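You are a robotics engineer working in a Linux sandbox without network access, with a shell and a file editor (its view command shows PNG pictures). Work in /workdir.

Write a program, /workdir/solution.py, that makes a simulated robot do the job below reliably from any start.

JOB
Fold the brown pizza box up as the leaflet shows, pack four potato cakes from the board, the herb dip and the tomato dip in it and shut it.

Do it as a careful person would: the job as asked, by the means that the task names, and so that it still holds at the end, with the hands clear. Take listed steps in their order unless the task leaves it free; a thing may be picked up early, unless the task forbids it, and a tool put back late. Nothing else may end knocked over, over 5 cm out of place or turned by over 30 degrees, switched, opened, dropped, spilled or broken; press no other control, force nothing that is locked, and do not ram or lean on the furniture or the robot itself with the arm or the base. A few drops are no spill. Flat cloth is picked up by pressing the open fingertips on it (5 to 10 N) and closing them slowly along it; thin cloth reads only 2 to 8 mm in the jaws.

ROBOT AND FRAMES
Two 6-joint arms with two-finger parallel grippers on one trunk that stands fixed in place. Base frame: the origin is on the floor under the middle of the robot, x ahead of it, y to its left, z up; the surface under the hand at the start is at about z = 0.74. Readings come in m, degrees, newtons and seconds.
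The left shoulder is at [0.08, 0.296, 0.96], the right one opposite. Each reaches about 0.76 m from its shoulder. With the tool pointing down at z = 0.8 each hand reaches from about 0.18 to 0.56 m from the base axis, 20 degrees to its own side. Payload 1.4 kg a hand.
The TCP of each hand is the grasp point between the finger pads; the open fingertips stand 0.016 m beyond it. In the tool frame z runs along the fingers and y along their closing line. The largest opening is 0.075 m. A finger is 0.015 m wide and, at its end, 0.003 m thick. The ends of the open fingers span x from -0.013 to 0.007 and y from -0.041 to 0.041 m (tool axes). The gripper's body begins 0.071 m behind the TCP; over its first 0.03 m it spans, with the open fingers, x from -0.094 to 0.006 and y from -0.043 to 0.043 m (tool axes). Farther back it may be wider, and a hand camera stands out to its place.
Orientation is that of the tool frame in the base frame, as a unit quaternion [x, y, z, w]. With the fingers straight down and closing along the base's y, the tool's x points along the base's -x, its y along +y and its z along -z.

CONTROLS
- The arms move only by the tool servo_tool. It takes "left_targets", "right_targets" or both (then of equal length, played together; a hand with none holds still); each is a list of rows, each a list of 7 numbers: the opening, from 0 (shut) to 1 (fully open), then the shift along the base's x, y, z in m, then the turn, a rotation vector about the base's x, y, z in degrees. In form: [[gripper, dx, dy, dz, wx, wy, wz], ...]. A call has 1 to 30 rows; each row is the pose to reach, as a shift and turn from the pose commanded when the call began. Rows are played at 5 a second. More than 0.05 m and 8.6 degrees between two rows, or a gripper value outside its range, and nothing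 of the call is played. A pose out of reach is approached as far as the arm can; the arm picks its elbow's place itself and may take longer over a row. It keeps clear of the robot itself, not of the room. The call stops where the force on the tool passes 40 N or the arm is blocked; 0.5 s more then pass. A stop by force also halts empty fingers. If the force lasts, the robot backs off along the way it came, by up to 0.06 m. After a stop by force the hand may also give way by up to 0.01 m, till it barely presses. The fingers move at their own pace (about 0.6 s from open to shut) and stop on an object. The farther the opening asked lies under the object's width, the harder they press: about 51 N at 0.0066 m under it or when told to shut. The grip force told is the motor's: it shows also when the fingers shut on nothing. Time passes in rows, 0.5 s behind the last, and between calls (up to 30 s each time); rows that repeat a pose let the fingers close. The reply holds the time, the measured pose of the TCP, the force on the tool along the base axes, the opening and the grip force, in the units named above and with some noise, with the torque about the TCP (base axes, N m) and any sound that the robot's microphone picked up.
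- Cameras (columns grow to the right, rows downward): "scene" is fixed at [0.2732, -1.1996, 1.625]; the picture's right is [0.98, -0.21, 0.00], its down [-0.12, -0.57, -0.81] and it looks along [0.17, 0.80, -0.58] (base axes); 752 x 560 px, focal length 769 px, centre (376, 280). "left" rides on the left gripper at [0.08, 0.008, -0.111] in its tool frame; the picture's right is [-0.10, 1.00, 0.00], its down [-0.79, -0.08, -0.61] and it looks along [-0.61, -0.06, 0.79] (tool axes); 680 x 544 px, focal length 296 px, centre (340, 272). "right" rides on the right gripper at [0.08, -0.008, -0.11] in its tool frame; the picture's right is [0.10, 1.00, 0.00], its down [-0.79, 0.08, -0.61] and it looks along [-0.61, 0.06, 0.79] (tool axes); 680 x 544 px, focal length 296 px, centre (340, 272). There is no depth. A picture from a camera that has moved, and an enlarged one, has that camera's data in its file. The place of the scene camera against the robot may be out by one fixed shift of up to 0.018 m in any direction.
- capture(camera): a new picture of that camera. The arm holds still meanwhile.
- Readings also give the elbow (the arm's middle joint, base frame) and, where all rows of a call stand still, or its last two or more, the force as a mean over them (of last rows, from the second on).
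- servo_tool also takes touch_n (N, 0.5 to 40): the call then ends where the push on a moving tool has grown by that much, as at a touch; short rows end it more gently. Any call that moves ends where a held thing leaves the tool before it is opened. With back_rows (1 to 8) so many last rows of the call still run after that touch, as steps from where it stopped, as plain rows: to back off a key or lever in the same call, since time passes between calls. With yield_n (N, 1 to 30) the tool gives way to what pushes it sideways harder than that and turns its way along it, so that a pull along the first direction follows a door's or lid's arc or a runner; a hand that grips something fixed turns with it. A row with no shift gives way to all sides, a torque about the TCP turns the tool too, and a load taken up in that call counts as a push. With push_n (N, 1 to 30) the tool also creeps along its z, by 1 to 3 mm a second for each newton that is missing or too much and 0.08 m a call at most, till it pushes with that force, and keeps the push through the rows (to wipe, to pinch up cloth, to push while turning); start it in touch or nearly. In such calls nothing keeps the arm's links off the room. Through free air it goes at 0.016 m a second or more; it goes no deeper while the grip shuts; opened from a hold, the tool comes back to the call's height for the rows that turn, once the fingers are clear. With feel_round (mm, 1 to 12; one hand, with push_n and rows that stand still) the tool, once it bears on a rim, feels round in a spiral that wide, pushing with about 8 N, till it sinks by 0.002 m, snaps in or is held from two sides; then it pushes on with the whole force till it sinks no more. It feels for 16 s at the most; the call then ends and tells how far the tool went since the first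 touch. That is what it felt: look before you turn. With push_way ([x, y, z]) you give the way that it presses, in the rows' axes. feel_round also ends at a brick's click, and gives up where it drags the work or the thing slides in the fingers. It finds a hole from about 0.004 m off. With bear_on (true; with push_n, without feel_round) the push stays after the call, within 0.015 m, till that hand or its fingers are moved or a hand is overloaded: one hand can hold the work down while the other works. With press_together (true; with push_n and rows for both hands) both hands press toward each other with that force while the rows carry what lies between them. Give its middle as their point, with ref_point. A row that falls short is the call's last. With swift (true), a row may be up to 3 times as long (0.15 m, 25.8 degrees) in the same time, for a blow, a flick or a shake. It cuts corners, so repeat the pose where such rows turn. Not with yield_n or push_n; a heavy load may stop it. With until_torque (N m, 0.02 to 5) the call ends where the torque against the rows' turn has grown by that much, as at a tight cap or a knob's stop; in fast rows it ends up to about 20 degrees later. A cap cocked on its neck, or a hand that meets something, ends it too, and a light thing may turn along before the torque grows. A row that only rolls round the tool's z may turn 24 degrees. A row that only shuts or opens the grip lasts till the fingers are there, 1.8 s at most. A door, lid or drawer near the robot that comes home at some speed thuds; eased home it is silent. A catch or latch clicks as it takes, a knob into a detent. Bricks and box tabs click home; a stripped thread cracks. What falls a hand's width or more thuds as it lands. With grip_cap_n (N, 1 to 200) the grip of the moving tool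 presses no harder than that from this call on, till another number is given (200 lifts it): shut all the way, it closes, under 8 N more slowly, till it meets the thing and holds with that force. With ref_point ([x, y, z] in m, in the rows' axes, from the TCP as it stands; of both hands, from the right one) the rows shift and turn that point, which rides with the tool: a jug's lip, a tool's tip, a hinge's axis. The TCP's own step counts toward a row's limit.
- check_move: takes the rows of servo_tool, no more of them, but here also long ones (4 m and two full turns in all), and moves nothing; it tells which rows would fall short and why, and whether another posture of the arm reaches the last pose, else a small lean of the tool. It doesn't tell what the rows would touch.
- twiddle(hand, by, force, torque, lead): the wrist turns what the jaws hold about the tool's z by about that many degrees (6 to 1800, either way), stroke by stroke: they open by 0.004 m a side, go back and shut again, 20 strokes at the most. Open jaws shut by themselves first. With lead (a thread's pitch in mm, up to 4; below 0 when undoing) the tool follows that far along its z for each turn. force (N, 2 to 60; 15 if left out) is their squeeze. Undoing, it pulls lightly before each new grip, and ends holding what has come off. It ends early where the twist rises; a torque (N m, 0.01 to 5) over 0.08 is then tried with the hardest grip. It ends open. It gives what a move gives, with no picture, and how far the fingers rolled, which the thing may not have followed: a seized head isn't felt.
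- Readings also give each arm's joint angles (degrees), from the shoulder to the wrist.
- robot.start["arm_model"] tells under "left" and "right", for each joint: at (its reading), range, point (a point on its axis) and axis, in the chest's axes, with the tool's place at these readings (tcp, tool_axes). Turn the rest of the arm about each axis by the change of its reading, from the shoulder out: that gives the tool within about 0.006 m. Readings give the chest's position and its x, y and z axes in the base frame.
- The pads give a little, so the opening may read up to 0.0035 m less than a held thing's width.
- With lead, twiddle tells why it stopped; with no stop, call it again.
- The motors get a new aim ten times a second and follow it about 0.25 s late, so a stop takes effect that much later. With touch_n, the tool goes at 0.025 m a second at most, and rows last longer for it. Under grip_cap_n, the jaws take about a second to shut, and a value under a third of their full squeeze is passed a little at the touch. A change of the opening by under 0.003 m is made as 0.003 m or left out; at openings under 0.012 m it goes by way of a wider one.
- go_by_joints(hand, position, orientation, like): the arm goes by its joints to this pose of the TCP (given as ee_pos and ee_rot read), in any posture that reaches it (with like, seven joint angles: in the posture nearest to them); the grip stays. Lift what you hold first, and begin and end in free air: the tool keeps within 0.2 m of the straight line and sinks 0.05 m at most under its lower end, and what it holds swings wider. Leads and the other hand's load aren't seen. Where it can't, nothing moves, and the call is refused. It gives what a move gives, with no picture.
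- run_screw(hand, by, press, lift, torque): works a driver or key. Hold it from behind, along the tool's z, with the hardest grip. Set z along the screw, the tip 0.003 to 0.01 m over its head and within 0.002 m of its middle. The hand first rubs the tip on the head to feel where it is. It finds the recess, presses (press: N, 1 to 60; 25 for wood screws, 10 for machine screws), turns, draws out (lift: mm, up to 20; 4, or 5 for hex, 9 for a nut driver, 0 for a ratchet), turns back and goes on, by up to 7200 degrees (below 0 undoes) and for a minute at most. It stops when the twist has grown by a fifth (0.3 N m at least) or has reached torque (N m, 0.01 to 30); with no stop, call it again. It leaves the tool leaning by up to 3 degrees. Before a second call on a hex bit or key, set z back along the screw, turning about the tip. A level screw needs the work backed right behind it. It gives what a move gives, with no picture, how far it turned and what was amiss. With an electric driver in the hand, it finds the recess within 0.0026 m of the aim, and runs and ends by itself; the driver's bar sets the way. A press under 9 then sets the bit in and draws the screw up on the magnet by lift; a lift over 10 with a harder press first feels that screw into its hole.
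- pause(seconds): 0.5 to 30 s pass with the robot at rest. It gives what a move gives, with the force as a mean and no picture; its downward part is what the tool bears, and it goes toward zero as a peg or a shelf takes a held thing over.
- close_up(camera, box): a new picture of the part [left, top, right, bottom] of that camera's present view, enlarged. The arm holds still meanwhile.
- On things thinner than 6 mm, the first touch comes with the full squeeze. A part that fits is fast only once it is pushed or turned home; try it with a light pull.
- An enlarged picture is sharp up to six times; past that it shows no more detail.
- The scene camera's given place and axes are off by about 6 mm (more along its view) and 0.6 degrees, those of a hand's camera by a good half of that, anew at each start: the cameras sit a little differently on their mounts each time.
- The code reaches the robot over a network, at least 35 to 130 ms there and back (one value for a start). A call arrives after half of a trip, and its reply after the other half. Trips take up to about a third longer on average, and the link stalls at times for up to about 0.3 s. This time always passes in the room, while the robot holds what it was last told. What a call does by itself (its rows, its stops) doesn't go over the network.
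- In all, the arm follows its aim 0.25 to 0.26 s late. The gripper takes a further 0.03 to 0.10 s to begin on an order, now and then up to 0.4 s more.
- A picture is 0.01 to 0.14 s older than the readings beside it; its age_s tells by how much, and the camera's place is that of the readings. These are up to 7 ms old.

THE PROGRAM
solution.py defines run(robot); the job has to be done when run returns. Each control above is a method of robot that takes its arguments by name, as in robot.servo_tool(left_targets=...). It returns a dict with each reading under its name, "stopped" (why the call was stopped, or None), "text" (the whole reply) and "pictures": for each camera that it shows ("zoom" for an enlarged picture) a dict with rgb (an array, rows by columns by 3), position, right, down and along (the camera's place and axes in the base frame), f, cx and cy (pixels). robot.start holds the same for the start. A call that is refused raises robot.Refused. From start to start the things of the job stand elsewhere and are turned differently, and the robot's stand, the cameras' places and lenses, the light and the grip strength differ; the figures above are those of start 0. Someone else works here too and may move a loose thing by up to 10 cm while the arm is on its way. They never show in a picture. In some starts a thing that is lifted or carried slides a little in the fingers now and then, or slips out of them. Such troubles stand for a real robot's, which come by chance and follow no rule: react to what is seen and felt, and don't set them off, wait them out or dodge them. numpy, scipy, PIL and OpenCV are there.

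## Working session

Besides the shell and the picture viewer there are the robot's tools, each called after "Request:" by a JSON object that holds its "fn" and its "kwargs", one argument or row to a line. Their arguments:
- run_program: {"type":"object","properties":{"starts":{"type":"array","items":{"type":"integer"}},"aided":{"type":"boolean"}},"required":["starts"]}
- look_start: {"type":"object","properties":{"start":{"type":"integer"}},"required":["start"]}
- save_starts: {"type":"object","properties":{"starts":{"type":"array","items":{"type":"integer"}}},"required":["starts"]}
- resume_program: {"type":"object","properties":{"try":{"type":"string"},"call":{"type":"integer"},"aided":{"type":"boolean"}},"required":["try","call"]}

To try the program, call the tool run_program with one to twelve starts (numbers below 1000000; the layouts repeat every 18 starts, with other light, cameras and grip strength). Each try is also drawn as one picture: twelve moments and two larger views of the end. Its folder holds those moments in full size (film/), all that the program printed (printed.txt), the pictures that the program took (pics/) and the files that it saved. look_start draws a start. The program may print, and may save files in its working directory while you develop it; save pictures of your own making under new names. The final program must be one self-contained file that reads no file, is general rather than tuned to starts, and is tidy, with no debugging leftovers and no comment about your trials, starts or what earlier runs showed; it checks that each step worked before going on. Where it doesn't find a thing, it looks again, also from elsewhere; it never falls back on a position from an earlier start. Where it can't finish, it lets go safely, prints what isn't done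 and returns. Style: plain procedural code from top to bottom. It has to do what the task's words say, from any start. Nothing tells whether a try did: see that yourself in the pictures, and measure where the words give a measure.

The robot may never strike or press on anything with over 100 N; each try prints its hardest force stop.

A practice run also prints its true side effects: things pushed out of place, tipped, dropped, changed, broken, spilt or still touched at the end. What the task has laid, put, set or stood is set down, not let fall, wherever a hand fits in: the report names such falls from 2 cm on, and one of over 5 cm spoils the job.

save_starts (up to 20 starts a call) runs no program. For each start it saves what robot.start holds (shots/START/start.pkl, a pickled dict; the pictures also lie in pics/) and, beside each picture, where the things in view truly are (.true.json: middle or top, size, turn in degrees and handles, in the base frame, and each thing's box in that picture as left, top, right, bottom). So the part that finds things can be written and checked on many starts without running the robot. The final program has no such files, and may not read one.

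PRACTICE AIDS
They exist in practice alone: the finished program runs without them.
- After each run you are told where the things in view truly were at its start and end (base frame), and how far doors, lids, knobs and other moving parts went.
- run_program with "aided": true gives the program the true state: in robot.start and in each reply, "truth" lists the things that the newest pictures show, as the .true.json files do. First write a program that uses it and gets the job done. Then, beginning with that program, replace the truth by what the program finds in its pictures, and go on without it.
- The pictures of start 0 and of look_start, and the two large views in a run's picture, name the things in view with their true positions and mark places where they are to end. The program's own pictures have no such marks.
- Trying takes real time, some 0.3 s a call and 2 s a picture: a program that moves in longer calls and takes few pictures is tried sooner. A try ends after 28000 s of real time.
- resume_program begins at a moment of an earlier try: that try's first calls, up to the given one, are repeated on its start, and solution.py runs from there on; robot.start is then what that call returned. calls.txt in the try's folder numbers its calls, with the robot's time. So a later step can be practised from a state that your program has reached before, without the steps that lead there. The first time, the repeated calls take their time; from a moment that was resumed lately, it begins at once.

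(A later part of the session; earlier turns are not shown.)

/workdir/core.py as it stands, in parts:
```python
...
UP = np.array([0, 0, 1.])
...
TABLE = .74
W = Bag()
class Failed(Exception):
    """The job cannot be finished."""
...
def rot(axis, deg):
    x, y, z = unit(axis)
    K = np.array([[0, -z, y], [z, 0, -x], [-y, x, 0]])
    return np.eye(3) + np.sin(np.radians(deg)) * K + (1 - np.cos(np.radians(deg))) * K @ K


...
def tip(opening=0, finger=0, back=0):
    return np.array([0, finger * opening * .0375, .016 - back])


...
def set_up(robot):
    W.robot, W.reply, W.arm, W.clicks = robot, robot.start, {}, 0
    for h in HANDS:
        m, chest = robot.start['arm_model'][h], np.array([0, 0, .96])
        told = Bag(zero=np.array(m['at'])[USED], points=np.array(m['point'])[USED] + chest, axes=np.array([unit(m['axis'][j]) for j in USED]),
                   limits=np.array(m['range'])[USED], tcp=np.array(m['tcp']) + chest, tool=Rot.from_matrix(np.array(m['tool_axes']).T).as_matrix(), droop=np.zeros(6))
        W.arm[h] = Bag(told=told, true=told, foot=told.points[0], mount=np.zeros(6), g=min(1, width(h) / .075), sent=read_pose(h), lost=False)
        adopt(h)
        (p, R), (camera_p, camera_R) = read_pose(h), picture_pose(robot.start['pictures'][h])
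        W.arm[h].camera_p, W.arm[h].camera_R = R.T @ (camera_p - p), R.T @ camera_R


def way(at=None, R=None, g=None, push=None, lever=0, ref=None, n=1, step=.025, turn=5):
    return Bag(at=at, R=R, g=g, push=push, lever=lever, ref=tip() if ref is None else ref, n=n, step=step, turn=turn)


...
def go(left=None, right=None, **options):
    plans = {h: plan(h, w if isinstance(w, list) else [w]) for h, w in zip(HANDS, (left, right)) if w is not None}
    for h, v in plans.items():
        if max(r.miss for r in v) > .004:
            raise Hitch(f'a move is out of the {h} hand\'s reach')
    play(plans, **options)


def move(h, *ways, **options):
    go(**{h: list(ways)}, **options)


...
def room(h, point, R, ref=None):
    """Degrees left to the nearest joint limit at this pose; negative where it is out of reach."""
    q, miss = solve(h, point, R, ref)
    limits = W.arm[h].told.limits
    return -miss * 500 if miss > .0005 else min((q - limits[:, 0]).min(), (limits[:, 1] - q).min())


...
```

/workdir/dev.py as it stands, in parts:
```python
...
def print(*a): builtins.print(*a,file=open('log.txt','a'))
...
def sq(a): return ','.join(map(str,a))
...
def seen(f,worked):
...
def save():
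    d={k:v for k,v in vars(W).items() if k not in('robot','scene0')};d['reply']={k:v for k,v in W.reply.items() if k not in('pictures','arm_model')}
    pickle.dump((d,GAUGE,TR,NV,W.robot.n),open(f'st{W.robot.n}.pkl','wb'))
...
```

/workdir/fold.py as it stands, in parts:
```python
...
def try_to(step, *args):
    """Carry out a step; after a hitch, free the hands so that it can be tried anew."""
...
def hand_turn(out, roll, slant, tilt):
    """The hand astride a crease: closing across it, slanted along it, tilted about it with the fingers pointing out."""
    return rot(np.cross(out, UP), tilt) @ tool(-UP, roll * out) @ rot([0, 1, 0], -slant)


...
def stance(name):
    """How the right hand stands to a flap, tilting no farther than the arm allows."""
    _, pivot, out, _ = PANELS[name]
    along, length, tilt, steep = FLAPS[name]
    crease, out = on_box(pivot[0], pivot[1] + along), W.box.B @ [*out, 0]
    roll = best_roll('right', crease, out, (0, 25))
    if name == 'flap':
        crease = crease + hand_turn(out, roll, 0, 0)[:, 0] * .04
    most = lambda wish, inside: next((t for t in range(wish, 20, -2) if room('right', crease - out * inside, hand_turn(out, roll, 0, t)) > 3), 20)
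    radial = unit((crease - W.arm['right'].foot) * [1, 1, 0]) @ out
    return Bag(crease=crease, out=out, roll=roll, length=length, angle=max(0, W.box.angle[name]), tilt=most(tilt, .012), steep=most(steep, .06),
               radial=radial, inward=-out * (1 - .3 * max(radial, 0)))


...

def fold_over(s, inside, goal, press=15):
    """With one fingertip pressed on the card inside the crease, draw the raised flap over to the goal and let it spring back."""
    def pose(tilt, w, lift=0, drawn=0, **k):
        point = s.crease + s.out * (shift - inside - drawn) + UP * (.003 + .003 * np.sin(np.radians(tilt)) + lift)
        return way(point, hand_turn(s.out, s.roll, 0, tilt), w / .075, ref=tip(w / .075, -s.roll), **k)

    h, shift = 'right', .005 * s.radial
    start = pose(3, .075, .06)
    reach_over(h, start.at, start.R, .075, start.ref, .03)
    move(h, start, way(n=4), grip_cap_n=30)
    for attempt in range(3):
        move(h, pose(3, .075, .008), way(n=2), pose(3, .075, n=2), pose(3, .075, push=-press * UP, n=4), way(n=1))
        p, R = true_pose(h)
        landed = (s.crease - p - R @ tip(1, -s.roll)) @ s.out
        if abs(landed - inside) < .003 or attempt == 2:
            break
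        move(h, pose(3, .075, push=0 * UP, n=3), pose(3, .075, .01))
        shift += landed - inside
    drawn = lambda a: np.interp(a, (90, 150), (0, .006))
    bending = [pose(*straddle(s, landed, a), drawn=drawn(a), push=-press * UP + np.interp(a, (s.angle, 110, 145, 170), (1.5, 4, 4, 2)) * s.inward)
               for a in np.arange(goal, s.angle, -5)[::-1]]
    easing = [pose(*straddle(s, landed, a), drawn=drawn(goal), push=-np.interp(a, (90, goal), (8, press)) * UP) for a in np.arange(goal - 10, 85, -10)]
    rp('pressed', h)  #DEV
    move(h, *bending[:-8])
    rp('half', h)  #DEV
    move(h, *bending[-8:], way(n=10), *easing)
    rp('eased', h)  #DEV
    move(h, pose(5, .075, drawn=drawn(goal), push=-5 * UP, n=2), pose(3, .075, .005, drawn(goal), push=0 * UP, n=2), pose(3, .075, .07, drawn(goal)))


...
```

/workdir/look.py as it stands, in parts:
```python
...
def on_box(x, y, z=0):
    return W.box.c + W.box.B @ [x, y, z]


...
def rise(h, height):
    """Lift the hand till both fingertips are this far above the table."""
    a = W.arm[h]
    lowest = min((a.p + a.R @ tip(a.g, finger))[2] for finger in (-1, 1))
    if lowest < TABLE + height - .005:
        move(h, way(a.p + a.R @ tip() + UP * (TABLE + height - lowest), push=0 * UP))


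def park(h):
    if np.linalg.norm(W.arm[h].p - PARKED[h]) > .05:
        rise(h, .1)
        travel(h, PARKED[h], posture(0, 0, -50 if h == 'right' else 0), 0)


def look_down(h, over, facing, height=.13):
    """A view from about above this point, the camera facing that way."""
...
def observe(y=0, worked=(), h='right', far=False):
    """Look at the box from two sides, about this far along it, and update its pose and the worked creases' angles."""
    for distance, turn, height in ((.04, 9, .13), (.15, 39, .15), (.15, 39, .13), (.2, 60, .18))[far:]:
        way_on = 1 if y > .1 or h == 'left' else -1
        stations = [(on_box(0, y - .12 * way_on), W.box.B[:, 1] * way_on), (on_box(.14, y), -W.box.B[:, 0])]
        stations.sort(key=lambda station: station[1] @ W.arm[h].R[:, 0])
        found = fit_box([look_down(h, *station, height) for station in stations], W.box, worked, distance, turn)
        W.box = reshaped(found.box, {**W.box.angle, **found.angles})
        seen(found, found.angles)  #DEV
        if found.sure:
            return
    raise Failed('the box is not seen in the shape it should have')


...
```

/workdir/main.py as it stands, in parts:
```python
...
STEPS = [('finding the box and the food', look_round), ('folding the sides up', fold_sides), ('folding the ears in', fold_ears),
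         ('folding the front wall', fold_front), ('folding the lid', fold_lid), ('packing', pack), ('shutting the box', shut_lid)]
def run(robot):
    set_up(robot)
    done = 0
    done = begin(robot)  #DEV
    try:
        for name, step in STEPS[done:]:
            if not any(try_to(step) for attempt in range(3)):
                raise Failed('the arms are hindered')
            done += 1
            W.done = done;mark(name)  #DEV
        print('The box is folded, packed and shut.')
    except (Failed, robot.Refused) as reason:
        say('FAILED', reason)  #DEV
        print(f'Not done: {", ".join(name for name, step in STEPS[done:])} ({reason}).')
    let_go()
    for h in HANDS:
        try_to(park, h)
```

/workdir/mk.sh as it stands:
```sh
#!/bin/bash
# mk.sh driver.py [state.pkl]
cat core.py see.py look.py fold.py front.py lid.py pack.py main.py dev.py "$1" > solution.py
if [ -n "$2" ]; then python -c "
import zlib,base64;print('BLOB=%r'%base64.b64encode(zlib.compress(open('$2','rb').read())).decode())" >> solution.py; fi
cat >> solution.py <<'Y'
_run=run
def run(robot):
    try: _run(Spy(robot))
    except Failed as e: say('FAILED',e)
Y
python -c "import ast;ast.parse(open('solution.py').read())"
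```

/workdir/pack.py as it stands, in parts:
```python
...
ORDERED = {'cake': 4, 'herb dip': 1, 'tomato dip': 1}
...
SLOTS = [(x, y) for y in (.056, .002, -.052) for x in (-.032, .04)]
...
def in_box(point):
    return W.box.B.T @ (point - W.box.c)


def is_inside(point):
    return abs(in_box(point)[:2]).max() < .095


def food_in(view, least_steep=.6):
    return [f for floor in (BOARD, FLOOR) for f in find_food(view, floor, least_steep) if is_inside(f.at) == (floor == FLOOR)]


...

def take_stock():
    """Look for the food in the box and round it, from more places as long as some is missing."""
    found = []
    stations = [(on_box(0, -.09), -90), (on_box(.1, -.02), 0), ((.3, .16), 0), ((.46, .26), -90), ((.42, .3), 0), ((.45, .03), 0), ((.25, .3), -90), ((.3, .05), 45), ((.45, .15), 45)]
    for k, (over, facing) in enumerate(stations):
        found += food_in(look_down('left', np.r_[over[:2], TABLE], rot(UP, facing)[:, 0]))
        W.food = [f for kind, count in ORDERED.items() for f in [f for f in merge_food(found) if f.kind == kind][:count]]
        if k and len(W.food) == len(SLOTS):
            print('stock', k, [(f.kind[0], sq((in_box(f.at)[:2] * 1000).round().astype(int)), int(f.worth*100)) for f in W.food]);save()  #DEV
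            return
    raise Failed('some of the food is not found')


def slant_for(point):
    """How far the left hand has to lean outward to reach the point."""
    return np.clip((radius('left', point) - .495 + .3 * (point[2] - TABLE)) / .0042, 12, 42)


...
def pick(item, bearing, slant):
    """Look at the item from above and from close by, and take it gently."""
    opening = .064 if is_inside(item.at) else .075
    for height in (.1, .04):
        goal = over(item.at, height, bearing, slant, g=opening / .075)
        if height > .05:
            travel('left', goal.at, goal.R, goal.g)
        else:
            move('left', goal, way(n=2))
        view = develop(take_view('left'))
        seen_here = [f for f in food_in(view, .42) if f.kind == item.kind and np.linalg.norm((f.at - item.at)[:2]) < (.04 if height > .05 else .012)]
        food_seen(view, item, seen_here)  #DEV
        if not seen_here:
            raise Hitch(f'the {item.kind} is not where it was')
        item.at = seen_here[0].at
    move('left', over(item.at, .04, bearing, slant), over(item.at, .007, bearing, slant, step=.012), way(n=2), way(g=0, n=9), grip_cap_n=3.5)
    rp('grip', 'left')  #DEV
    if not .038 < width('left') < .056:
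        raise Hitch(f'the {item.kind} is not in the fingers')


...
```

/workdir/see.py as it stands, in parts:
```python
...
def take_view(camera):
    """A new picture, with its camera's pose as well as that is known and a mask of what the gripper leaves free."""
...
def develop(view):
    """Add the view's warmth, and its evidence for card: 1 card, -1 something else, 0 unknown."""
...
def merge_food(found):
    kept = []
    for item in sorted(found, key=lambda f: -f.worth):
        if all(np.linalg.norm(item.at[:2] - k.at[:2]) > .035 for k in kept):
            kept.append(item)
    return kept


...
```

```bash
cd /workdir && python - <<'E'
f=open('fold.py').read()
f=f.replace("hand_turn(out, roll, 0, t)) > 3), 20)","hand_turn(out, roll, 0, t)) > 4), 20)")
f=f.replace("def fold_over(s, inside, goal, press=15):","def fold_over(s, inside, goal):").replace("    h, shift = 'right', .005 * s.radial\n","    h, shift, press = 'right', .005 * s.radial, 15 + 3 * max(s.radial, 0)\n")
f=f.replace("np.interp(a, (90, 150), (0, .006))","np.interp(a, (90, 150), (0, .006 * (s.radial < .5)))")
f=f.replace("*bending[:-8])","*bending[:-7])").replace("*bending[-8:], way(n=10), *easing)","*bending[-7:], way(n=17), *easing)")
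open('fold.py','w').write(f)
l=open('look.py').read()
old=l[l.index("        move(h, way(a.p + a.R @ tip() + UP * (TABLE"):l.index("def park")]
new='''        goal = a.p + a.R @ tip() + UP * (TABLE + height - lowest)
        turns = (rot(np.cross(goal - a.foot, UP), outward) @ a.R for outward in range(0, 60, 4))
        move(h, way(goal, next((R for R in turns if room(h, goal, R) > 1), a.R), push=0 * UP))


'''
l=l.replace(old,new).replace("Lift the hand till both fingertips are this far above the table.","Lift the hand till both fingertips are this far above the table, leaning it outward if the wrist needs that.").replace("(on_box(.14, y), -W.box.B[:, 0])","(on_box(.09, y), -W.box.B[:, 0])")
open('look.py','w').write(l)
c=open('core.py').read().replace("for r in v) > .004:","for r in v) > .006:");open('core.py','w').write(c)
m=open('main.py').read()
m=m.replace('''            if not any(try_to(step) for attempt in range(3)):
                raise Failed('the arms are hindered')
''','''            for attempt in range(3):
                if try_to(step):
                    break
                if done:
                    observe(-.1, (), 'left')
            else:
                raise Failed('the arms are hindered')
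''')
open('main.py','w').write(m)
p=open('pack.py').read()
old=p[p.index("def take_stock"):p.index("def slant_for")]
new='''def take_stock():
    """Look for the food in the box and round it, from more places as long as some is missing. Tells whether all of it is seen."""
    found, put_in = [], [Bag(kind=f.kind, at=f.at, worth=0) for f in W.food if is_inside(f.at)]
    stations = [(on_box(0, -.09), -90), (on_box(.1, -.02), 0), ((.3, .16), 0), ((.46, .26), -90), ((.42, .3), 0), ((.45, .03), 0), ((.25, .3), -90), ((.3, .05), 45), ((.45, .15), 45)]
    for k, (over, facing) in enumerate(stations):
        found += food_in(look_down('left', np.r_[over[:2], TABLE], rot(UP, facing)[:, 0]))
        W.food = [f for kind, count in ORDERED.items() for f in [f for f in merge_food(found + put_in) if f.kind == kind][:count]]
        if k and sum(f.worth > 0 for f in W.food) == len(SLOTS):
            break
    print('stock', k, *[f'{f.kind[0]}{sq((in_box(f.at)[:2] * 1000).round().astype(int))}:{f.worth*100:.0f}' for f in W.food]);save()  #DEV
    if len(W.food) < len(SLOTS):
        raise Failed('some of the food is not found')


'''
p=p.replace(old,new.replace(" Tells whether all of it is seen.",""))
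p=p.replace("    view = develop(take_view('left'))\n    placed =","    item.at = target\n    view = develop(take_view('left'))\n    placed =")
open('pack.py','w').write(p)
c=open('core.py').read().replace("W.robot, W.reply, W.arm, W.clicks = robot, robot.start, {}, 0","W.robot, W.reply, W.arm, W.food, W.clicks = robot, robot.start, {}, [], 0");open('core.py','w').write(c)
E
cat > e8.py <<'E'
HIDE+=['ear','wall top','inner']
_fo=fold_over
def fold_over(*a):
    LOUD[0]='side' in getattr(W,'n','side') and getattr(W,'done',0)<2
    try: _fo(*a)
    finally: LOUD[0]=0
_pk=pack
def pack():
    LOUD[0]=1;HIDE.extend(['wall','side','wing','flap']);_pk();del HIDE[-4:]
STEPS[5]=('packing',pack)
E
./mk.sh e8.py runs/090_start11/st277.pkl
```

```text
(no output)
```

Request:
{"fn": "resume_program", "kwargs": {
  "try": "090_start11",
  "call": 277,
  "aided": true
}}

```text
start 11: the program crashed; ended at 389 s after 0 calls; force stops 0; side effects: none; picture: runs/091_start11/film.png
truly, at the start (base frame, m): brown pizza box middle [0.523, -0.252, 0.741], turned 150.0 degrees; potato cake middle [0.617, 0.015, 0.758], turned -104.0 degrees; brown pizza box inside top [0.522, -0.254, 0.743], turned 150.0 degrees; potato cake middle [0.551, 0.121, 0.758], turned 106.0 degrees; potato cake middle [0.636, 0.099, 0.758], turned -34.0 degrees; potato cake middle [0.533, 0.037, 0.758], turned 36.0 degrees; herb dip middle [0.444, 0.058, 0.761], turned 76.0 degrees; tomato dip middle [0.465, 0.142, 0.761], turned 76.0 degrees; brown pizza box right side middle [0.418, -0.191, 0.741], turned to 0.0 degrees (shut 90.0, open 0.0); brown pizza box right front ear middle [0.482, -0.081, 0.741], turned to -0.0 degrees (shut 90.0, open 0.0); brown pizza box right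 back ear middle [0.354, -0.301, 0.741], turned to 0.0 degrees (shut 90.0, open 0.0); brown pizza box right lid wing middle [0.299, -0.414, 0.741], turned to 0.0 degrees (shut 90.0, open 0.0); board middle [0.54, 0.079, 0.744], turned 76.0 degrees; brown pizza box front wall middle [0.587, -0.142, 0.741], turned to -0.0 degrees (shut 90.0, open 0.0); brown pizza box back wall middle [0.459, -0.362, 0.741], turned to -0.0 degrees (shut 90.0, open 0.0)
truly, at the end (base frame, m): brown pizza box middle [0.403, -0.285, 0.741], turned 179.0 degrees; potato cake middle [0.617, 0.015, 0.758], turned -104.0 degrees; brown pizza box inside top [0.403, -0.287, 0.743], turned 179.0 degrees; potato cake middle [0.551, 0.121, 0.758], turned 106.0 degrees; potato cake middle [0.636, 0.099, 0.758], turned -34.0 degrees; potato cake middle [0.533, 0.037, 0.758], turned 36.0 degrees; herb dip middle [0.444, 0.058, 0.761], turned 76.0 degrees; tomato dip middle [0.465, 0.142, 0.761], turned 76.0 degrees; brown pizza box right side middle [0.294, -0.284, 0.764], turned to 61.8 degrees (shut 90.0, open 0.0); brown pizza box back wall middle [0.402, -0.412, 0.742], turned to 0.0 degrees (shut 90.0, open 0.0); brown pizza box right back ear middle [0.293, -0.411, 0.764], turned to 0.1 degrees (shut 90.0, open 0.0); brown pizza box left side middle [0.525, -0.286, 0.742], turned to 0.3 degrees (shut 90.0, open 0.0); brown pizza box left back ear middle [0.524, -0.413, 0.742], turned to 0.4 degrees (shut 90.0, open 0.0); brown pizza box front wall middle [0.404, -0.158, 0.742], turned to 0.0 degrees (shut 90.0, open 0.0); brown pizza box right front ear middle [0.295, -0.157, 0.764], turned to 0.0 degrees (shut 90.0, open 0.0); brown pizza box wall top middle [0.404, -0.129, 0.742], turned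 to 3.5 degrees (shut 90.0, open 0.0)
truly, parts that move: brown pizza box right side turns from 90 (shut) to 0 (open) degrees: 0 at the start, 0 to 122.5 on the way, 61.8 at the end; brown pizza box right front ear turns from 90 (shut) to 0 (open) degrees: -0 at the start, -0 to 0.1 on the way, 0 at the end; brown pizza box right back ear turns from 90 (shut) to 0 (open) degrees: 0 at the start, 0 to 0.1 on the way, 0.1 at the end; brown pizza box right lid wing turns from 90 (shut) to 0 (open) degrees: 0 at the start, 0 to 0 on the way, -0 at the end; brown pizza box front wall turns from 90 (shut) to 0 (open) degrees: -0 at the start, -1 to 0.5 on the way, 0 at the end; brown pizza box back wall turns from 90 (shut) to 0 (open) degrees: -0 at the start, -0 to 0.2 on the way, 0 at the end; brown pizza box lid flap turns from 90 (shut) to 0 (open) degrees: 0 at the start, 0 to 0 on the way, -0 at the end; brown pizza box lid turns from 90 (shut) to 0 (open) degrees: -0 at the start, -0.2 to 0.1 on the way, -0 at the end
Traceback (most recent call last):
  File "solution.py", line 1516, in run
    try: _run(Spy(robot))
         ~~~~^^^^^^^^^^^^
  File "solution.py", line 1404, in run
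    set_up(robot)
    ~~~~~~^^^^^^^
  File "solution.py", line 151, in set_up
    (p, R), (camera_p, camera_R) = read_pose(h), picture_pose(robot.start['pictures'][h])
                                                              ~~~~~~~~~~~~~~~~~~~~~~~^^^
KeyError: 'left'
```

```bash
cd /workdir && cat > lg.sh <<'E'
#!/bin/bash
# lg.sh run [from] [to]: compact log
sed -E 's/ see/ s/; s/ [lr][bf]e=[0-9-]*//g; s/ wt=[0-9]*//; s/stopped in row/row/; s/ \(hand on something.*//; s/ \(the readings.*//; s/; the commanded.*//; s/the force on the tool passed its limit at//; s/ [lr]s=(88|89|90)//g; s/ iw=(9[5-9]|10.)//; s/ fw=(89|90)//' runs/$1*/log.txt | grep -v "EXTRA \['row" | cut -c1-${W:-120} | sed -n "${2:-1},${3:-300}p"
E
chmod +x lg.sh; ./lg.sh 091
```

```text
sed: can't read runs/091*/log.txt: No such file or directory
```

```bash
cd /workdir; ls; wc -l core.py see.py look.py fold.py front.py lid.py pack.py main.py dev.py; cat mk.sh; cat dev.py; cat main.py; cat e8.py e0.py
```

```text
L.pkl
LAY.pkl
core.py
dev.py
e0.py
e1.py
e2.py
e3.py
e4.py
e5.py
e6.py
e7.py
e8.py
fold.py
front.py
last.sh
lg.sh
lid.py
look.py
main.py
mk.sh
offc.py
old
pack.py
pics
pr.sh
runs
see.py
sheet.py
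shots
solution.py
start0
t10.py
t11.py
t12.py
t13.py
t14.py
t15.py
t16.py
t17.py
t18.py
t19.py
t4.py
t5.py
t5b.py
t9.py
tools.py
v
  291 core.py
  357 see.py
   91 look.py
  241 fold.py
  135 front.py
  107 lid.py
  132 pack.py
   70 main.py
   78 dev.py
 1502 total
#!/bin/bash
# mk.sh driver.py [state.pkl]
cat core.py see.py look.py fold.py front.py lid.py pack.py main.py dev.py "$1" > solution.py
if [ -n "$2" ]; then python -c "
import zlib,base64;print('BLOB=%r'%base64.b64encode(zlib.compress(open('$2','rb').read())).decode())" >> solution.py; fi
cat >> solution.py <<'Y'
_run=run
def run(robot):
    try: _run(Spy(robot))
    except Failed as e: say('FAILED',e)
Y
python -c "import ast;ast.parse(open('solution.py').read())"
np.set_printoptions(precision=3,suppress=True,linewidth=200)
import pickle,os,builtins
def print(*a): builtins.print(*a,file=open('log.txt','a'))
def say(*a): builtins.print(*a);print(*a)
TR={};HIDE=[];LOUD=[0];GAUGE=[np.eye(3),np.zeros(3)];NV=[0]
def trace():
    r=W.reply;note(r)
    extra=[l for l in r['text'].split('\n') if not any(k in l.split(':')[0] for k in('clock','_ee_','_force','mean force','_torque','_width','_joint angles','_elbow','joints allow','chest','stops so far'))]
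    if extra: print(f"{r['clock']:.0f} EXTRA",[e[:160] for e in extra])
def note(r):
    for t in r.get('truth') or []: TR[t['name'].replace('brown pizza box ','')]=t
    W.last_truth=r.get('truth') or []
def sq(a): return ','.join(map(str,a))
def short(n): return ''.join(w[0] for w in n.split())
TN=lambda n:{'flap':'lid flap'}.get(n,n.replace('near','right').replace('far','left'))
def tbox():
    b=TR.get('brown pizza box')
    if not b: return W.box.c,W.box.B
    return GAUGE[0]@[*b['centre'][:2],.74]+GAUGE[1],GAUGE[0]@rot(UP,b['yaw'])
def gauge():
    GAUGE[:]=np.eye(3),np.zeros(3);c,B=tbox();Q=W.box.B@B.T;GAUGE[:]=Q,W.box.c-Q@c
def angles():
    b=TR.get('brown pizza box')
    if not b: return ''
    return (f"TILT{b['tilt']:.0f} " if b['tilt']>1 else '')+' '.join(f"{short(t['name'][16:])}={t['now']:.0f}" for t in sorted(W.last_truth,key=lambda t:t['name']) if abs(t.get('now',0))>2.5 and not any(k in t['name'] for k in HIDE))
def seen(f,worked):
    c,B=tbox();NV[0]=W.robot.n;save()
    print(f"{W.reply['clock']:.0f} see{NV[0]} @{sq((f.box.c[:2]*1000).round().astype(int))},{f.box.yaw:.0f} d{sq(((f.box.c-c)[:2]*1000).round().astype(int))},{heading(B.T@f.box.B[:,0]):.1f} {len(f.hits)}/{len(f.tried)}",*[f"{short(n)}={f.box.angle[n]:.0f}" for n in worked],'|',angles())
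    ims=[]
    pickle.dump(([dict(camera=v.camera,rgb=cv2.imencode('.png',v.rgb)[1],free=np.packbits(v.free>.5),p=v.p,R=v.R,f=v.f,centre=v.centre) for v in f.views],f.box,W.gain,c,B,W.last_truth),open(f'vw{NV[0]}.pkl','wb'))
    for v,e in zip(f.views,f.edges):
        im=v.rgb.copy()
        for P in panel_corners(f.box):
            if ((P-v.p)@v.R[:,2]).min()>.02: cv2.polylines(im,[np.round((project(v,(P[::2]+P[1::2])/2)-.5)*16).astype(np.int32)],True,(0,0,255),1,cv2.LINE_AA,4)
        for u in e.pixel: cv2.circle(im,tuple(np.round((u-.5)*16).astype(int)),20,(255,0,0),-1,cv2.LINE_AA,4)
        ims.append(im)
    cv2.imwrite(f'see{NV[0]}.jpg',np.hstack(ims)[...,::-1])
def zoom(P,size):
    if not hasattr(W,'scene0'): W.scene0=W.robot.capture(camera='scene')['pictures']['scene']
    p=W.scene0;d=np.asarray(P)-p['position'];z=d@p['along'];u,v=p['cx']+p['f']*(d@p['right'])/z,p['cy']+p['f']*(d@p['down'])/z
    w=size/2*p['f']/z;hh=w*560/752;u=np.clip(u,w,752-w);v=np.clip(v,hh,560-hh)
    note(W.robot.close_up(camera='scene',box=[int(u-w),int(v-hh),int(u+w),int(v+hh)]))
def rp(t,h,level=1):
    if level>LOUD[0]: return
    g=width(h)/.075;p,R=true_pose(h);c,B=tbox();f=lambda v:sq((B.T@(p+R@v-c)*1000).round(0).astype(int))
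    print(f"{W.reply['clock']:.0f}   {t} {h[0]}",f(tip(g,-1)),f(tip(g,1)),'z',sq((B.T@R[:,2]*100).round(0).astype(int)),f"w{width(h)*1000:.0f} g{W.reply[h+'_finger_force']:.0f}",'F',sq((B.T@force(h)).round(0).astype(int)),'b',sq((B.T@(c-W.box.c)*1000)[:2].round().astype(int)),angles())
class Spy:
    def __init__(s,r): s.r=r;s.n=0;s.start=r.start;s.Refused=r.Refused
    def __getattr__(s,k):
        def f(**a):
            s.n+=1;r=getattr(s.r,k)(**a)
            if k=='capture': note(r)
            return r
        return f
def save():
    d={k:v for k,v in vars(W).items() if k not in('robot','scene0')};d['reply']={k:v for k,v in W.reply.items() if k not in('pictures','arm_model')}
    pickle.dump((d,GAUGE,TR,NV,W.robot.n),open(f'st{W.robot.n}.pkl','wb'))
def mark(name):
    save();print('MARK',name,W.robot.n,round(W.reply['clock']));builtins.print(name.split()[-1],W.robot.n,end='; ')
def restore(robot,blob):
    import base64,zlib
    d,g,tr,nv,n=pickle.loads(zlib.decompress(base64.b64decode(blob)));vars(W).update(d);GAUGE[:]=g;TR.update(tr);NV[:]=nv
    for a in W.arm.values(): a.lost=getattr(a,'lost',True)
    W.clicks=0;W.robot=robot;robot.n=n;W.reply=d.get('reply',robot.start)
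def food_seen(view,item,near):
    c,B=tbox();T=[t for t in W.last_truth if 'cake' in t['name'] or 'dip' in t['name']]
    P=[GAUGE[0]@[*t['centre'][:2],.74]+GAUGE[1] for t in T]
    f=near[0] if near else item
    e=sq(((f.at-min(P,key=lambda p:np.linalg.norm(p-f.at)))[:2]*1000).round().astype(int)) if P else ''
    if LOUD[0] or not near: print('  food',W.robot.n,item.kind,'box',sq((in_box(f.at)[:2]*1000).round().astype(int)),'err',e,'worth %.2f'%f.worth if near else 'NONE')
    im=view.rgb.copy();im[view.free<.5]//=2
    for g in food_in(view,.4): cv2.circle(im,tuple(project(view,g.at+UP*.02).round().astype(int)),4,(0,0,255),-1)
    cv2.imwrite(f'food{W.robot.n}.jpg',im[...,::-1])
    pickle.dump((dict(camera=view.camera,rgb=cv2.imencode('.png',view.rgb)[1],free=np.packbits(view.free>.5),p=view.p,R=view.R,f=view.f,centre=view.centre),W.box,W.gain),open(f'fv{W.robot.n}.pkl','wb'))
def begin(robot):
    if 'BLOB' in globals(): restore(robot,BLOB)
    else: note(robot.start)
    return getattr(W,'done',0)


# ---------------------------------------------------------------- the job

def clear_of_food(y, distance):
    """This y for the box's middle, or one that keeps it so far from all the food."""
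    return min([y] + [f.at[1] - distance for f in W.food])


def fold_sides():
    """Stand the sides up. The inner wall is given a slight lift first, for the fingers to get under it later."""
    y = clear_of_food(-.28, .305)
    raise_flap('inner wall', y, 22, 18)
    for name in ('near side', 'far side'):
        raise_flap(name, y, 80.5, 74)


def fold_ears():
    for name in ('far front ear', 'far back ear', 'near front ear', 'near back ear'):
        fold_ear(name, clear_of_food(-.28, .305))


def fold_front():
    x = max(.39, W.edge + .06)
    raise_front(x, clear_of_food(-.28, .305))
    latch_front(x, clear_of_food(-.2, .22))


def fold_lid():
    """Turn the wings and the flap in while the table still backs the lid, then raise the back wall."""
    y = clear_of_food(-.09, .178)
    for name, goal, least in (('near wing', 89, 85), ('far wing', 89, 85), ('flap', 48, 40)):
        raise_flap(name, y, goal, least)
    mark('wings')  #DEV
    raise_lid(*W.packing_place)


def look_round():
    survey()
    gauge();print('edge',round(W.edge,3))  #DEV
    take_stock()
    W.packing_place = packing_place()


STEPS = [('finding the box and the food', look_round), ('folding the sides up', fold_sides), ('folding the ears in', fold_ears),
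         ('folding the front wall', fold_front), ('folding the lid', fold_lid), ('packing', pack), ('shutting the box', shut_lid)]


def run(robot):
    set_up(robot)
    done = 0
    done = begin(robot)  #DEV
    try:
        for name, step in STEPS[done:]:
            for attempt in range(3):
                if try_to(step):
                    break
                if done:
                    observe(-.1, (), 'left')
            else:
                raise Failed('the arms are hindered')
            done += 1
            W.done = done;mark(name)  #DEV
        print('The box is folded, packed and shut.')
    except (Failed, robot.Refused) as reason:
        say('FAILED', reason)  #DEV
        print(f'Not done: {", ".join(name for name, step in STEPS[done:])} ({reason}).')
    let_go()
    for h in HANDS:
        try_to(park, h)
HIDE+=['ear','wall top','inner']
_fo=fold_over
def fold_over(*a):
    LOUD[0]='side' in getattr(W,'n','side') and getattr(W,'done',0)<2
    try: _fo(*a)
    finally: LOUD[0]=0
_pk=pack
def pack():
    LOUD[0]=1;HIDE.extend(['wall','side','wing','flap']);_pk();del HIDE[-4:]
STEPS[5]=('packing',pack)
LOUD[0]=0
```

```bash
cd /workdir; cat core.py
```

```text
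import re
from contextlib import suppress
import numpy as np
import cv2
from types import SimpleNamespace as Bag
from scipy.ndimage import map_coordinates
from scipy.optimize import least_squares
from scipy.spatial.transform import Rotation as Rot

HANDS = ('left', 'right')
UP = np.array([0, 0, 1.])
USED = [0, 1, 3, 4, 5, 6]
FRICTION = np.array([.35, 1.2, .9, .75, .75, .75])
STIFFNESS = np.radians([80, 80, 80, 10, 10, 10])
SAG = np.array([0, 0, 0, 5.7, 6.9, 0])
DROOP = np.array([0, 0, 0, 4.3, 3.1, 3.1])
TABLE = .74
W = Bag()


class Failed(Exception):
    """The job cannot be finished."""


class Hitch(Failed):
    """A move was refused or cut short; the step may be tried again."""


def unit(v):
    v = np.asarray(v, float)
    return v / np.linalg.norm(v)


def heading(v):
    return np.degrees(np.arctan2(v[1], v[0]))


def wrap(angle):
    return (angle + 180) % 360 - 180


def rot(axis, deg):
    x, y, z = unit(axis)
    K = np.array([[0, -z, y], [z, 0, -x], [-y, x, 0]])
    return np.eye(3) + np.sin(np.radians(deg)) * K + (1 - np.cos(np.radians(deg))) * K @ K


def rotvec(R):
    return Rot.from_matrix(R).as_rotvec()


def lean(towards, deg):
    return unit(towards) * np.sin(np.radians(deg)) - UP * np.cos(np.radians(deg))


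def tool(z, y):
    z = unit(z)
    y = unit(y - z * (y @ z))
    return np.column_stack([np.cross(y, z), y, z])


def tip(opening=0, finger=0, back=0):
    return np.array([0, finger * opening * .0375, .016 - back])


def weight_levers(p, R, axes, points):
    return (axes * np.cross(p + R @ [-.04, 0, -.09] - points, -UP)).sum(1)


def forward(model, q, droop=True):
    """Tool position and axes, joint axes and points on them, at these joint readings."""
    if droop and model.droop.any():
        q = q + model.droop * weight_levers(*forward(model, q, False))
    R, t, axes, points = np.eye(3), np.zeros(3), [], []
    for axis, point, angle in zip(model.axes, model.points, q - model.zero):
        axes.append(R @ axis)
        points.append(R @ point + t)
        Q = rot(axis, angle)
        t, R = t + R @ (point - Q @ point), R @ Q
    return R @ model.tcp + t, R @ model.tool, np.array(axes), np.array(points)


def inverse(model, p, R, q, steps=40, slack=0):
    for _ in range(steps):
        p0, R0, axes, points = forward(model, q)
        e = np.r_[p - p0, .2 * rotvec(R @ R0.T)]
        if np.abs(e).max() < 2e-5:
            break
        J = np.vstack([np.cross(axes, p0 - points).T, .2 * axes.T])
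        dq = np.degrees(np.linalg.solve(J.T @ J + 1e-5 * np.eye(6), J.T @ e))
        q = np.clip(q + dq * min(1, 25 / np.abs(dq).max()), model.limits[:, 0] - slack, model.limits[:, 1] + slack)
    return q, np.linalg.norm(e)


def corrected(model, errors):
    """The arm as it truly is, given the errors of its six joints' zeros and the shift and tilt of its foot."""
    Q, foot = Rot.from_rotvec([*errors[9:11], 0]).as_matrix(), np.r_[model.points[0, :2], TABLE]
    points = (np.vstack([model.points, model.tcp]) - foot) @ Q.T + foot + errors[6:9]
    return Bag(zero=model.zero - errors[:6], axes=model.axes @ Q.T, points=points[:6], tcp=points[6], tool=Q @ model.tool, limits=model.limits, droop=DROOP)


def read_pose(h):
    return np.array(W.reply[h + '_ee_pos']), Rot.from_quat(W.reply[h + '_ee_rot']).as_matrix()


def read_joints(h):
    return inverse(W.arm[h].told, *read_pose(h), np.array(W.reply[h + '_joint angles'])[USED], slack=10)[0]


def true_pose(h):
    return forward(W.arm[h].true, read_joints(h))[:2]


def fingertip(h, finger=0):
    p, R = true_pose(h)
    return p + R @ tip(width(h) / .075, finger)


def width(h):
    return W.reply[h + '_gripper_width']


def force(h):
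    return np.array(W.reply[h + '_wrist_force'])


def adopt(h):
    """Plan on from where the arm really is."""
    a = W.arm[h]
    a.q, a.slip, a.trim, a.push = read_joints(h), np.zeros(6), np.zeros(6), np.zeros(3)
    a.p, a.R = true_pose(h)


def regain(h):
    """After a stop the commanded pose is only roughly known; in free air, command a known one."""
    a = W.arm[h]
    if a.lost:
        joints, a.lost = list(W.reply[h + '_joint angles']), False
        with suppress(W.robot.Refused):
            W.reply = W.robot.go_by_joints(hand=h, position=a.sent[0].tolist(), orientation=Rot.from_matrix(a.sent[1]).as_quat().tolist(), like=joints)


def set_up(robot):
    W.robot, W.reply, W.arm, W.food, W.clicks = robot, robot.start, {}, [], 0
    for h in HANDS:
        m, chest = robot.start['arm_model'][h], np.array([0, 0, .96])
        told = Bag(zero=np.array(m['at'])[USED], points=np.array(m['point'])[USED] + chest, axes=np.array([unit(m['axis'][j]) for j in USED]),
                   limits=np.array(m['range'])[USED], tcp=np.array(m['tcp']) + chest, tool=Rot.from_matrix(np.array(m['tool_axes']).T).as_matrix(), droop=np.zeros(6))
        W.arm[h] = Bag(told=told, true=told, foot=told.points[0], mount=np.zeros(6), g=min(1, width(h) / .075), sent=read_pose(h), lost=False)
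        adopt(h)
        (p, R), (camera_p, camera_R) = read_pose(h), picture_pose(robot.start['pictures'][h])
        W.arm[h].camera_p, W.arm[h].camera_R = R.T @ (camera_p - p), R.T @ camera_R


def way(at=None, R=None, g=None, push=None, lever=0, ref=None, n=1, step=.025, turn=5):
    return Bag(at=at, R=R, g=g, push=push, lever=lever, ref=tip() if ref is None else ref, n=n, step=step, turn=turn)


def between(p0, R0, p1, R1, n):
    w = rotvec(R1 @ R0.T)
    return [(p0 + (p1 - p0) * k / n, Rot.from_rotvec(w * k / n).as_matrix() @ R0) for k in range(1, n + 1)]


def row_count(p0, R0, p1, R1, step, turn):
    return int(np.ceil(max(np.linalg.norm(p1 - p0) / step, np.degrees(np.linalg.norm(rotvec(R1 @ R0.T))) / turn, 1e-9)))


def plan(h, ways):
    a = W.arm[h]
    p, R, g, push, q, rows = a.p, a.R, a.g, a.push, a.q, []
    for w in ways:
        start = p + R @ w.ref
        goal, R1 = start if w.at is None else np.asarray(w.at, float), R if w.R is None else w.R
        push1 = push if w.push is None else np.asarray(w.push, float)
        g = g if w.g is None else w.g
        n = max(w.n, row_count(start, R, goal, R1, w.step, w.turn))
        for k, (point, Rk) in enumerate(between(start, R, goal, R1, n), 1):
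            p = point - Rk @ w.ref
            q, miss = inverse(a.true, p, Rk, q)
            rows.append(Bag(p=p, R=Rk, q=q, g=g, push=push + (push1 - push) * k / n, point=point + w.lever, miss=miss))
        R, push = R1, push1
    return rows


def command(h, row):
    a = W.arm[h]
    a.slip = np.clip(a.slip + (row.q - a.q) / (.08 + .08 * np.linalg.norm(row.push)), -1, 1)
    a.q, a.p, a.R, a.g, a.push = row.q, row.p, row.R, row.g, row.push
    p, R, axes, points = forward(a.true, row.q, False)
    load = (axes * np.cross(row.point - points, row.push)).sum(1) / STIFFNESS
    sag = SAG * weight_levers(p, R, axes, points) + [0, .1, .1, 0, 0, 0]
    return forward(a.told, np.clip(row.q + a.trim + a.slip * FRICTION - sag + load, a.told.limits[:, 0] + .2, a.told.limits[:, 1] - .2))[:2]


def play(plans, holding=False, **options):
    """Send the planned rows, once the robot has confirmed that it can follow them."""
    last, rows, origin = {h: W.arm[h].sent for h in plans}, {h: [] for h in plans}, []
    for k in range(max(map(len, plans.values()))):
        goals = {h: command(h, v[min(k, len(v) - 1)]) for h, v in plans.items()}
        parts = max(row_count(*last[h], *goals[h], .048, 8.3) for h in plans)
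        for h in plans:
            rows[h] += [(*pose, W.arm[h].g) for pose in between(*last[h], *goals[h], parts)]
        origin += [k] * parts
        last = goals
    done = 0
    while done < len(origin):
        targets = {h: np.array([[g, *(p - W.arm[h].sent[0]), *np.degrees(rotvec(R @ W.arm[h].sent[1].T))] for p, R, g in v[done:done + 30]])
                   for h, v in rows.items()}
        count = min(np.argmax(np.r_[np.linalg.norm(t[:, 4:], axis=1), 180] > 150) for t in targets.values())
        targets = {h + '_targets': t[:count].tolist() for h, t in targets.items()}
        verdict = W.robot.check_move(**targets)['text']
        if 'short' in verdict:
            for h in plans:
                adopt(h)
            raise Hitch(verdict)
        W.reply = W.robot.servo_tool(**targets, **options)
        for h, v in rows.items():
            W.arm[h].sent = v[done + count - 1][:2]
        W.clicks += 'click' in W.reply['text']
        trace()  #DEV
        if W.reply['stopped'] or 'out of reach' in W.reply['text']:
            for h in HANDS:
                adopt(h)
                W.arm[h].sent, W.arm[h].lost = read_pose(h), True
            row = re.search(r'stopped in row (\d+).*left the tool', W.reply['text'])
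            if row and not holding:
                k = origin[min(done + int(row[1]), len(origin) - 1)]
                return play({h: v[min(k, len(v) - 1):] for h, v in plans.items()}, **options)
            raise Hitch(W.reply['stopped'] or 'a move fell short')
        done += count


def go(left=None, right=None, **options):
    plans = {h: plan(h, w if isinstance(w, list) else [w]) for h, w in zip(HANDS, (left, right)) if w is not None}
    for h, v in plans.items():
        if max(r.miss for r in v) > .006:
            raise Hitch(f'a move is out of the {h} hand\'s reach')
    play(plans, **options)


def move(h, *ways, **options):
    go(**{h: list(ways)}, **options)


def trim(h, gain=1):
    """Lean the command against whatever keeps the arm off its planned pose; a gain of 0 takes that back."""
    a, q = W.arm[h], read_joints(h)
    a.trim, a.q = a.trim + gain * (a.q - q) if gain else np.zeros(6), q


def solve(h, point, R, ref=None):
    """Joint angles that put the tool's point ref at point, and how far they miss."""
    p = point - R @ (tip() if ref is None else ref)
    a = W.arm[h]
    bearing, sense = heading(p - .17 * R[:, 2] - a.foot), np.sign(a.told.axes[0, 2])
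    roll = heading(tool(R[:, 2], rot(UP, bearing)[:, 1]).T @ R[:, 0])
    return inverse(a.true, p, R, np.array([sense * bearing, 35, 100, 25, 90, sense * np.clip(roll, -115, 115)]))


def easier(h, point, R):
    """R or R rolled by half a turn, whichever leaves the wrist more room."""
    options = [R, R @ np.diag([-1., -1, 1])]
    cost = [miss * 1e4 + abs(q[5]) for q, miss in (solve(h, point, o) for o in options)]
    return options[int(np.argmin(cost))]


def room(h, point, R, ref=None):
    """Degrees left to the nearest joint limit at this pose; negative where it is out of reach."""
    q, miss = solve(h, point, R, ref)
    limits = W.arm[h].told.limits
    return -miss * 500 if miss > .0005 else min((q - limits[:, 0]).min(), (limits[:, 1] - q).min())


def travel_rows(h, point, R, g=None, ref=None):
    a = W.arm[h]
    goal, miss = solve(h, point, R, ref)
    if miss > .002:
        raise Hitch(f'the {h} hand cannot reach {np.round(point, 3)}')
    start = a.q
    n = int(np.abs(goal - start).max() / 6) + 1
    rows = []
    for k in range(1, n + 1):
        q = start + (goal - start) * k / n
        p, Rk = forward(a.true, q)[:2]
        rows.append(Bag(p=p, R=Rk, q=q, g=a.g if g is None else g, push=np.zeros(3), point=p, miss=0))
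    return rows + rows[-1:] * 2


def travel(h, point, R, g=None, ref=None):
    regain(h)
    play({h: travel_rows(h, point, R, g, ref)})
```

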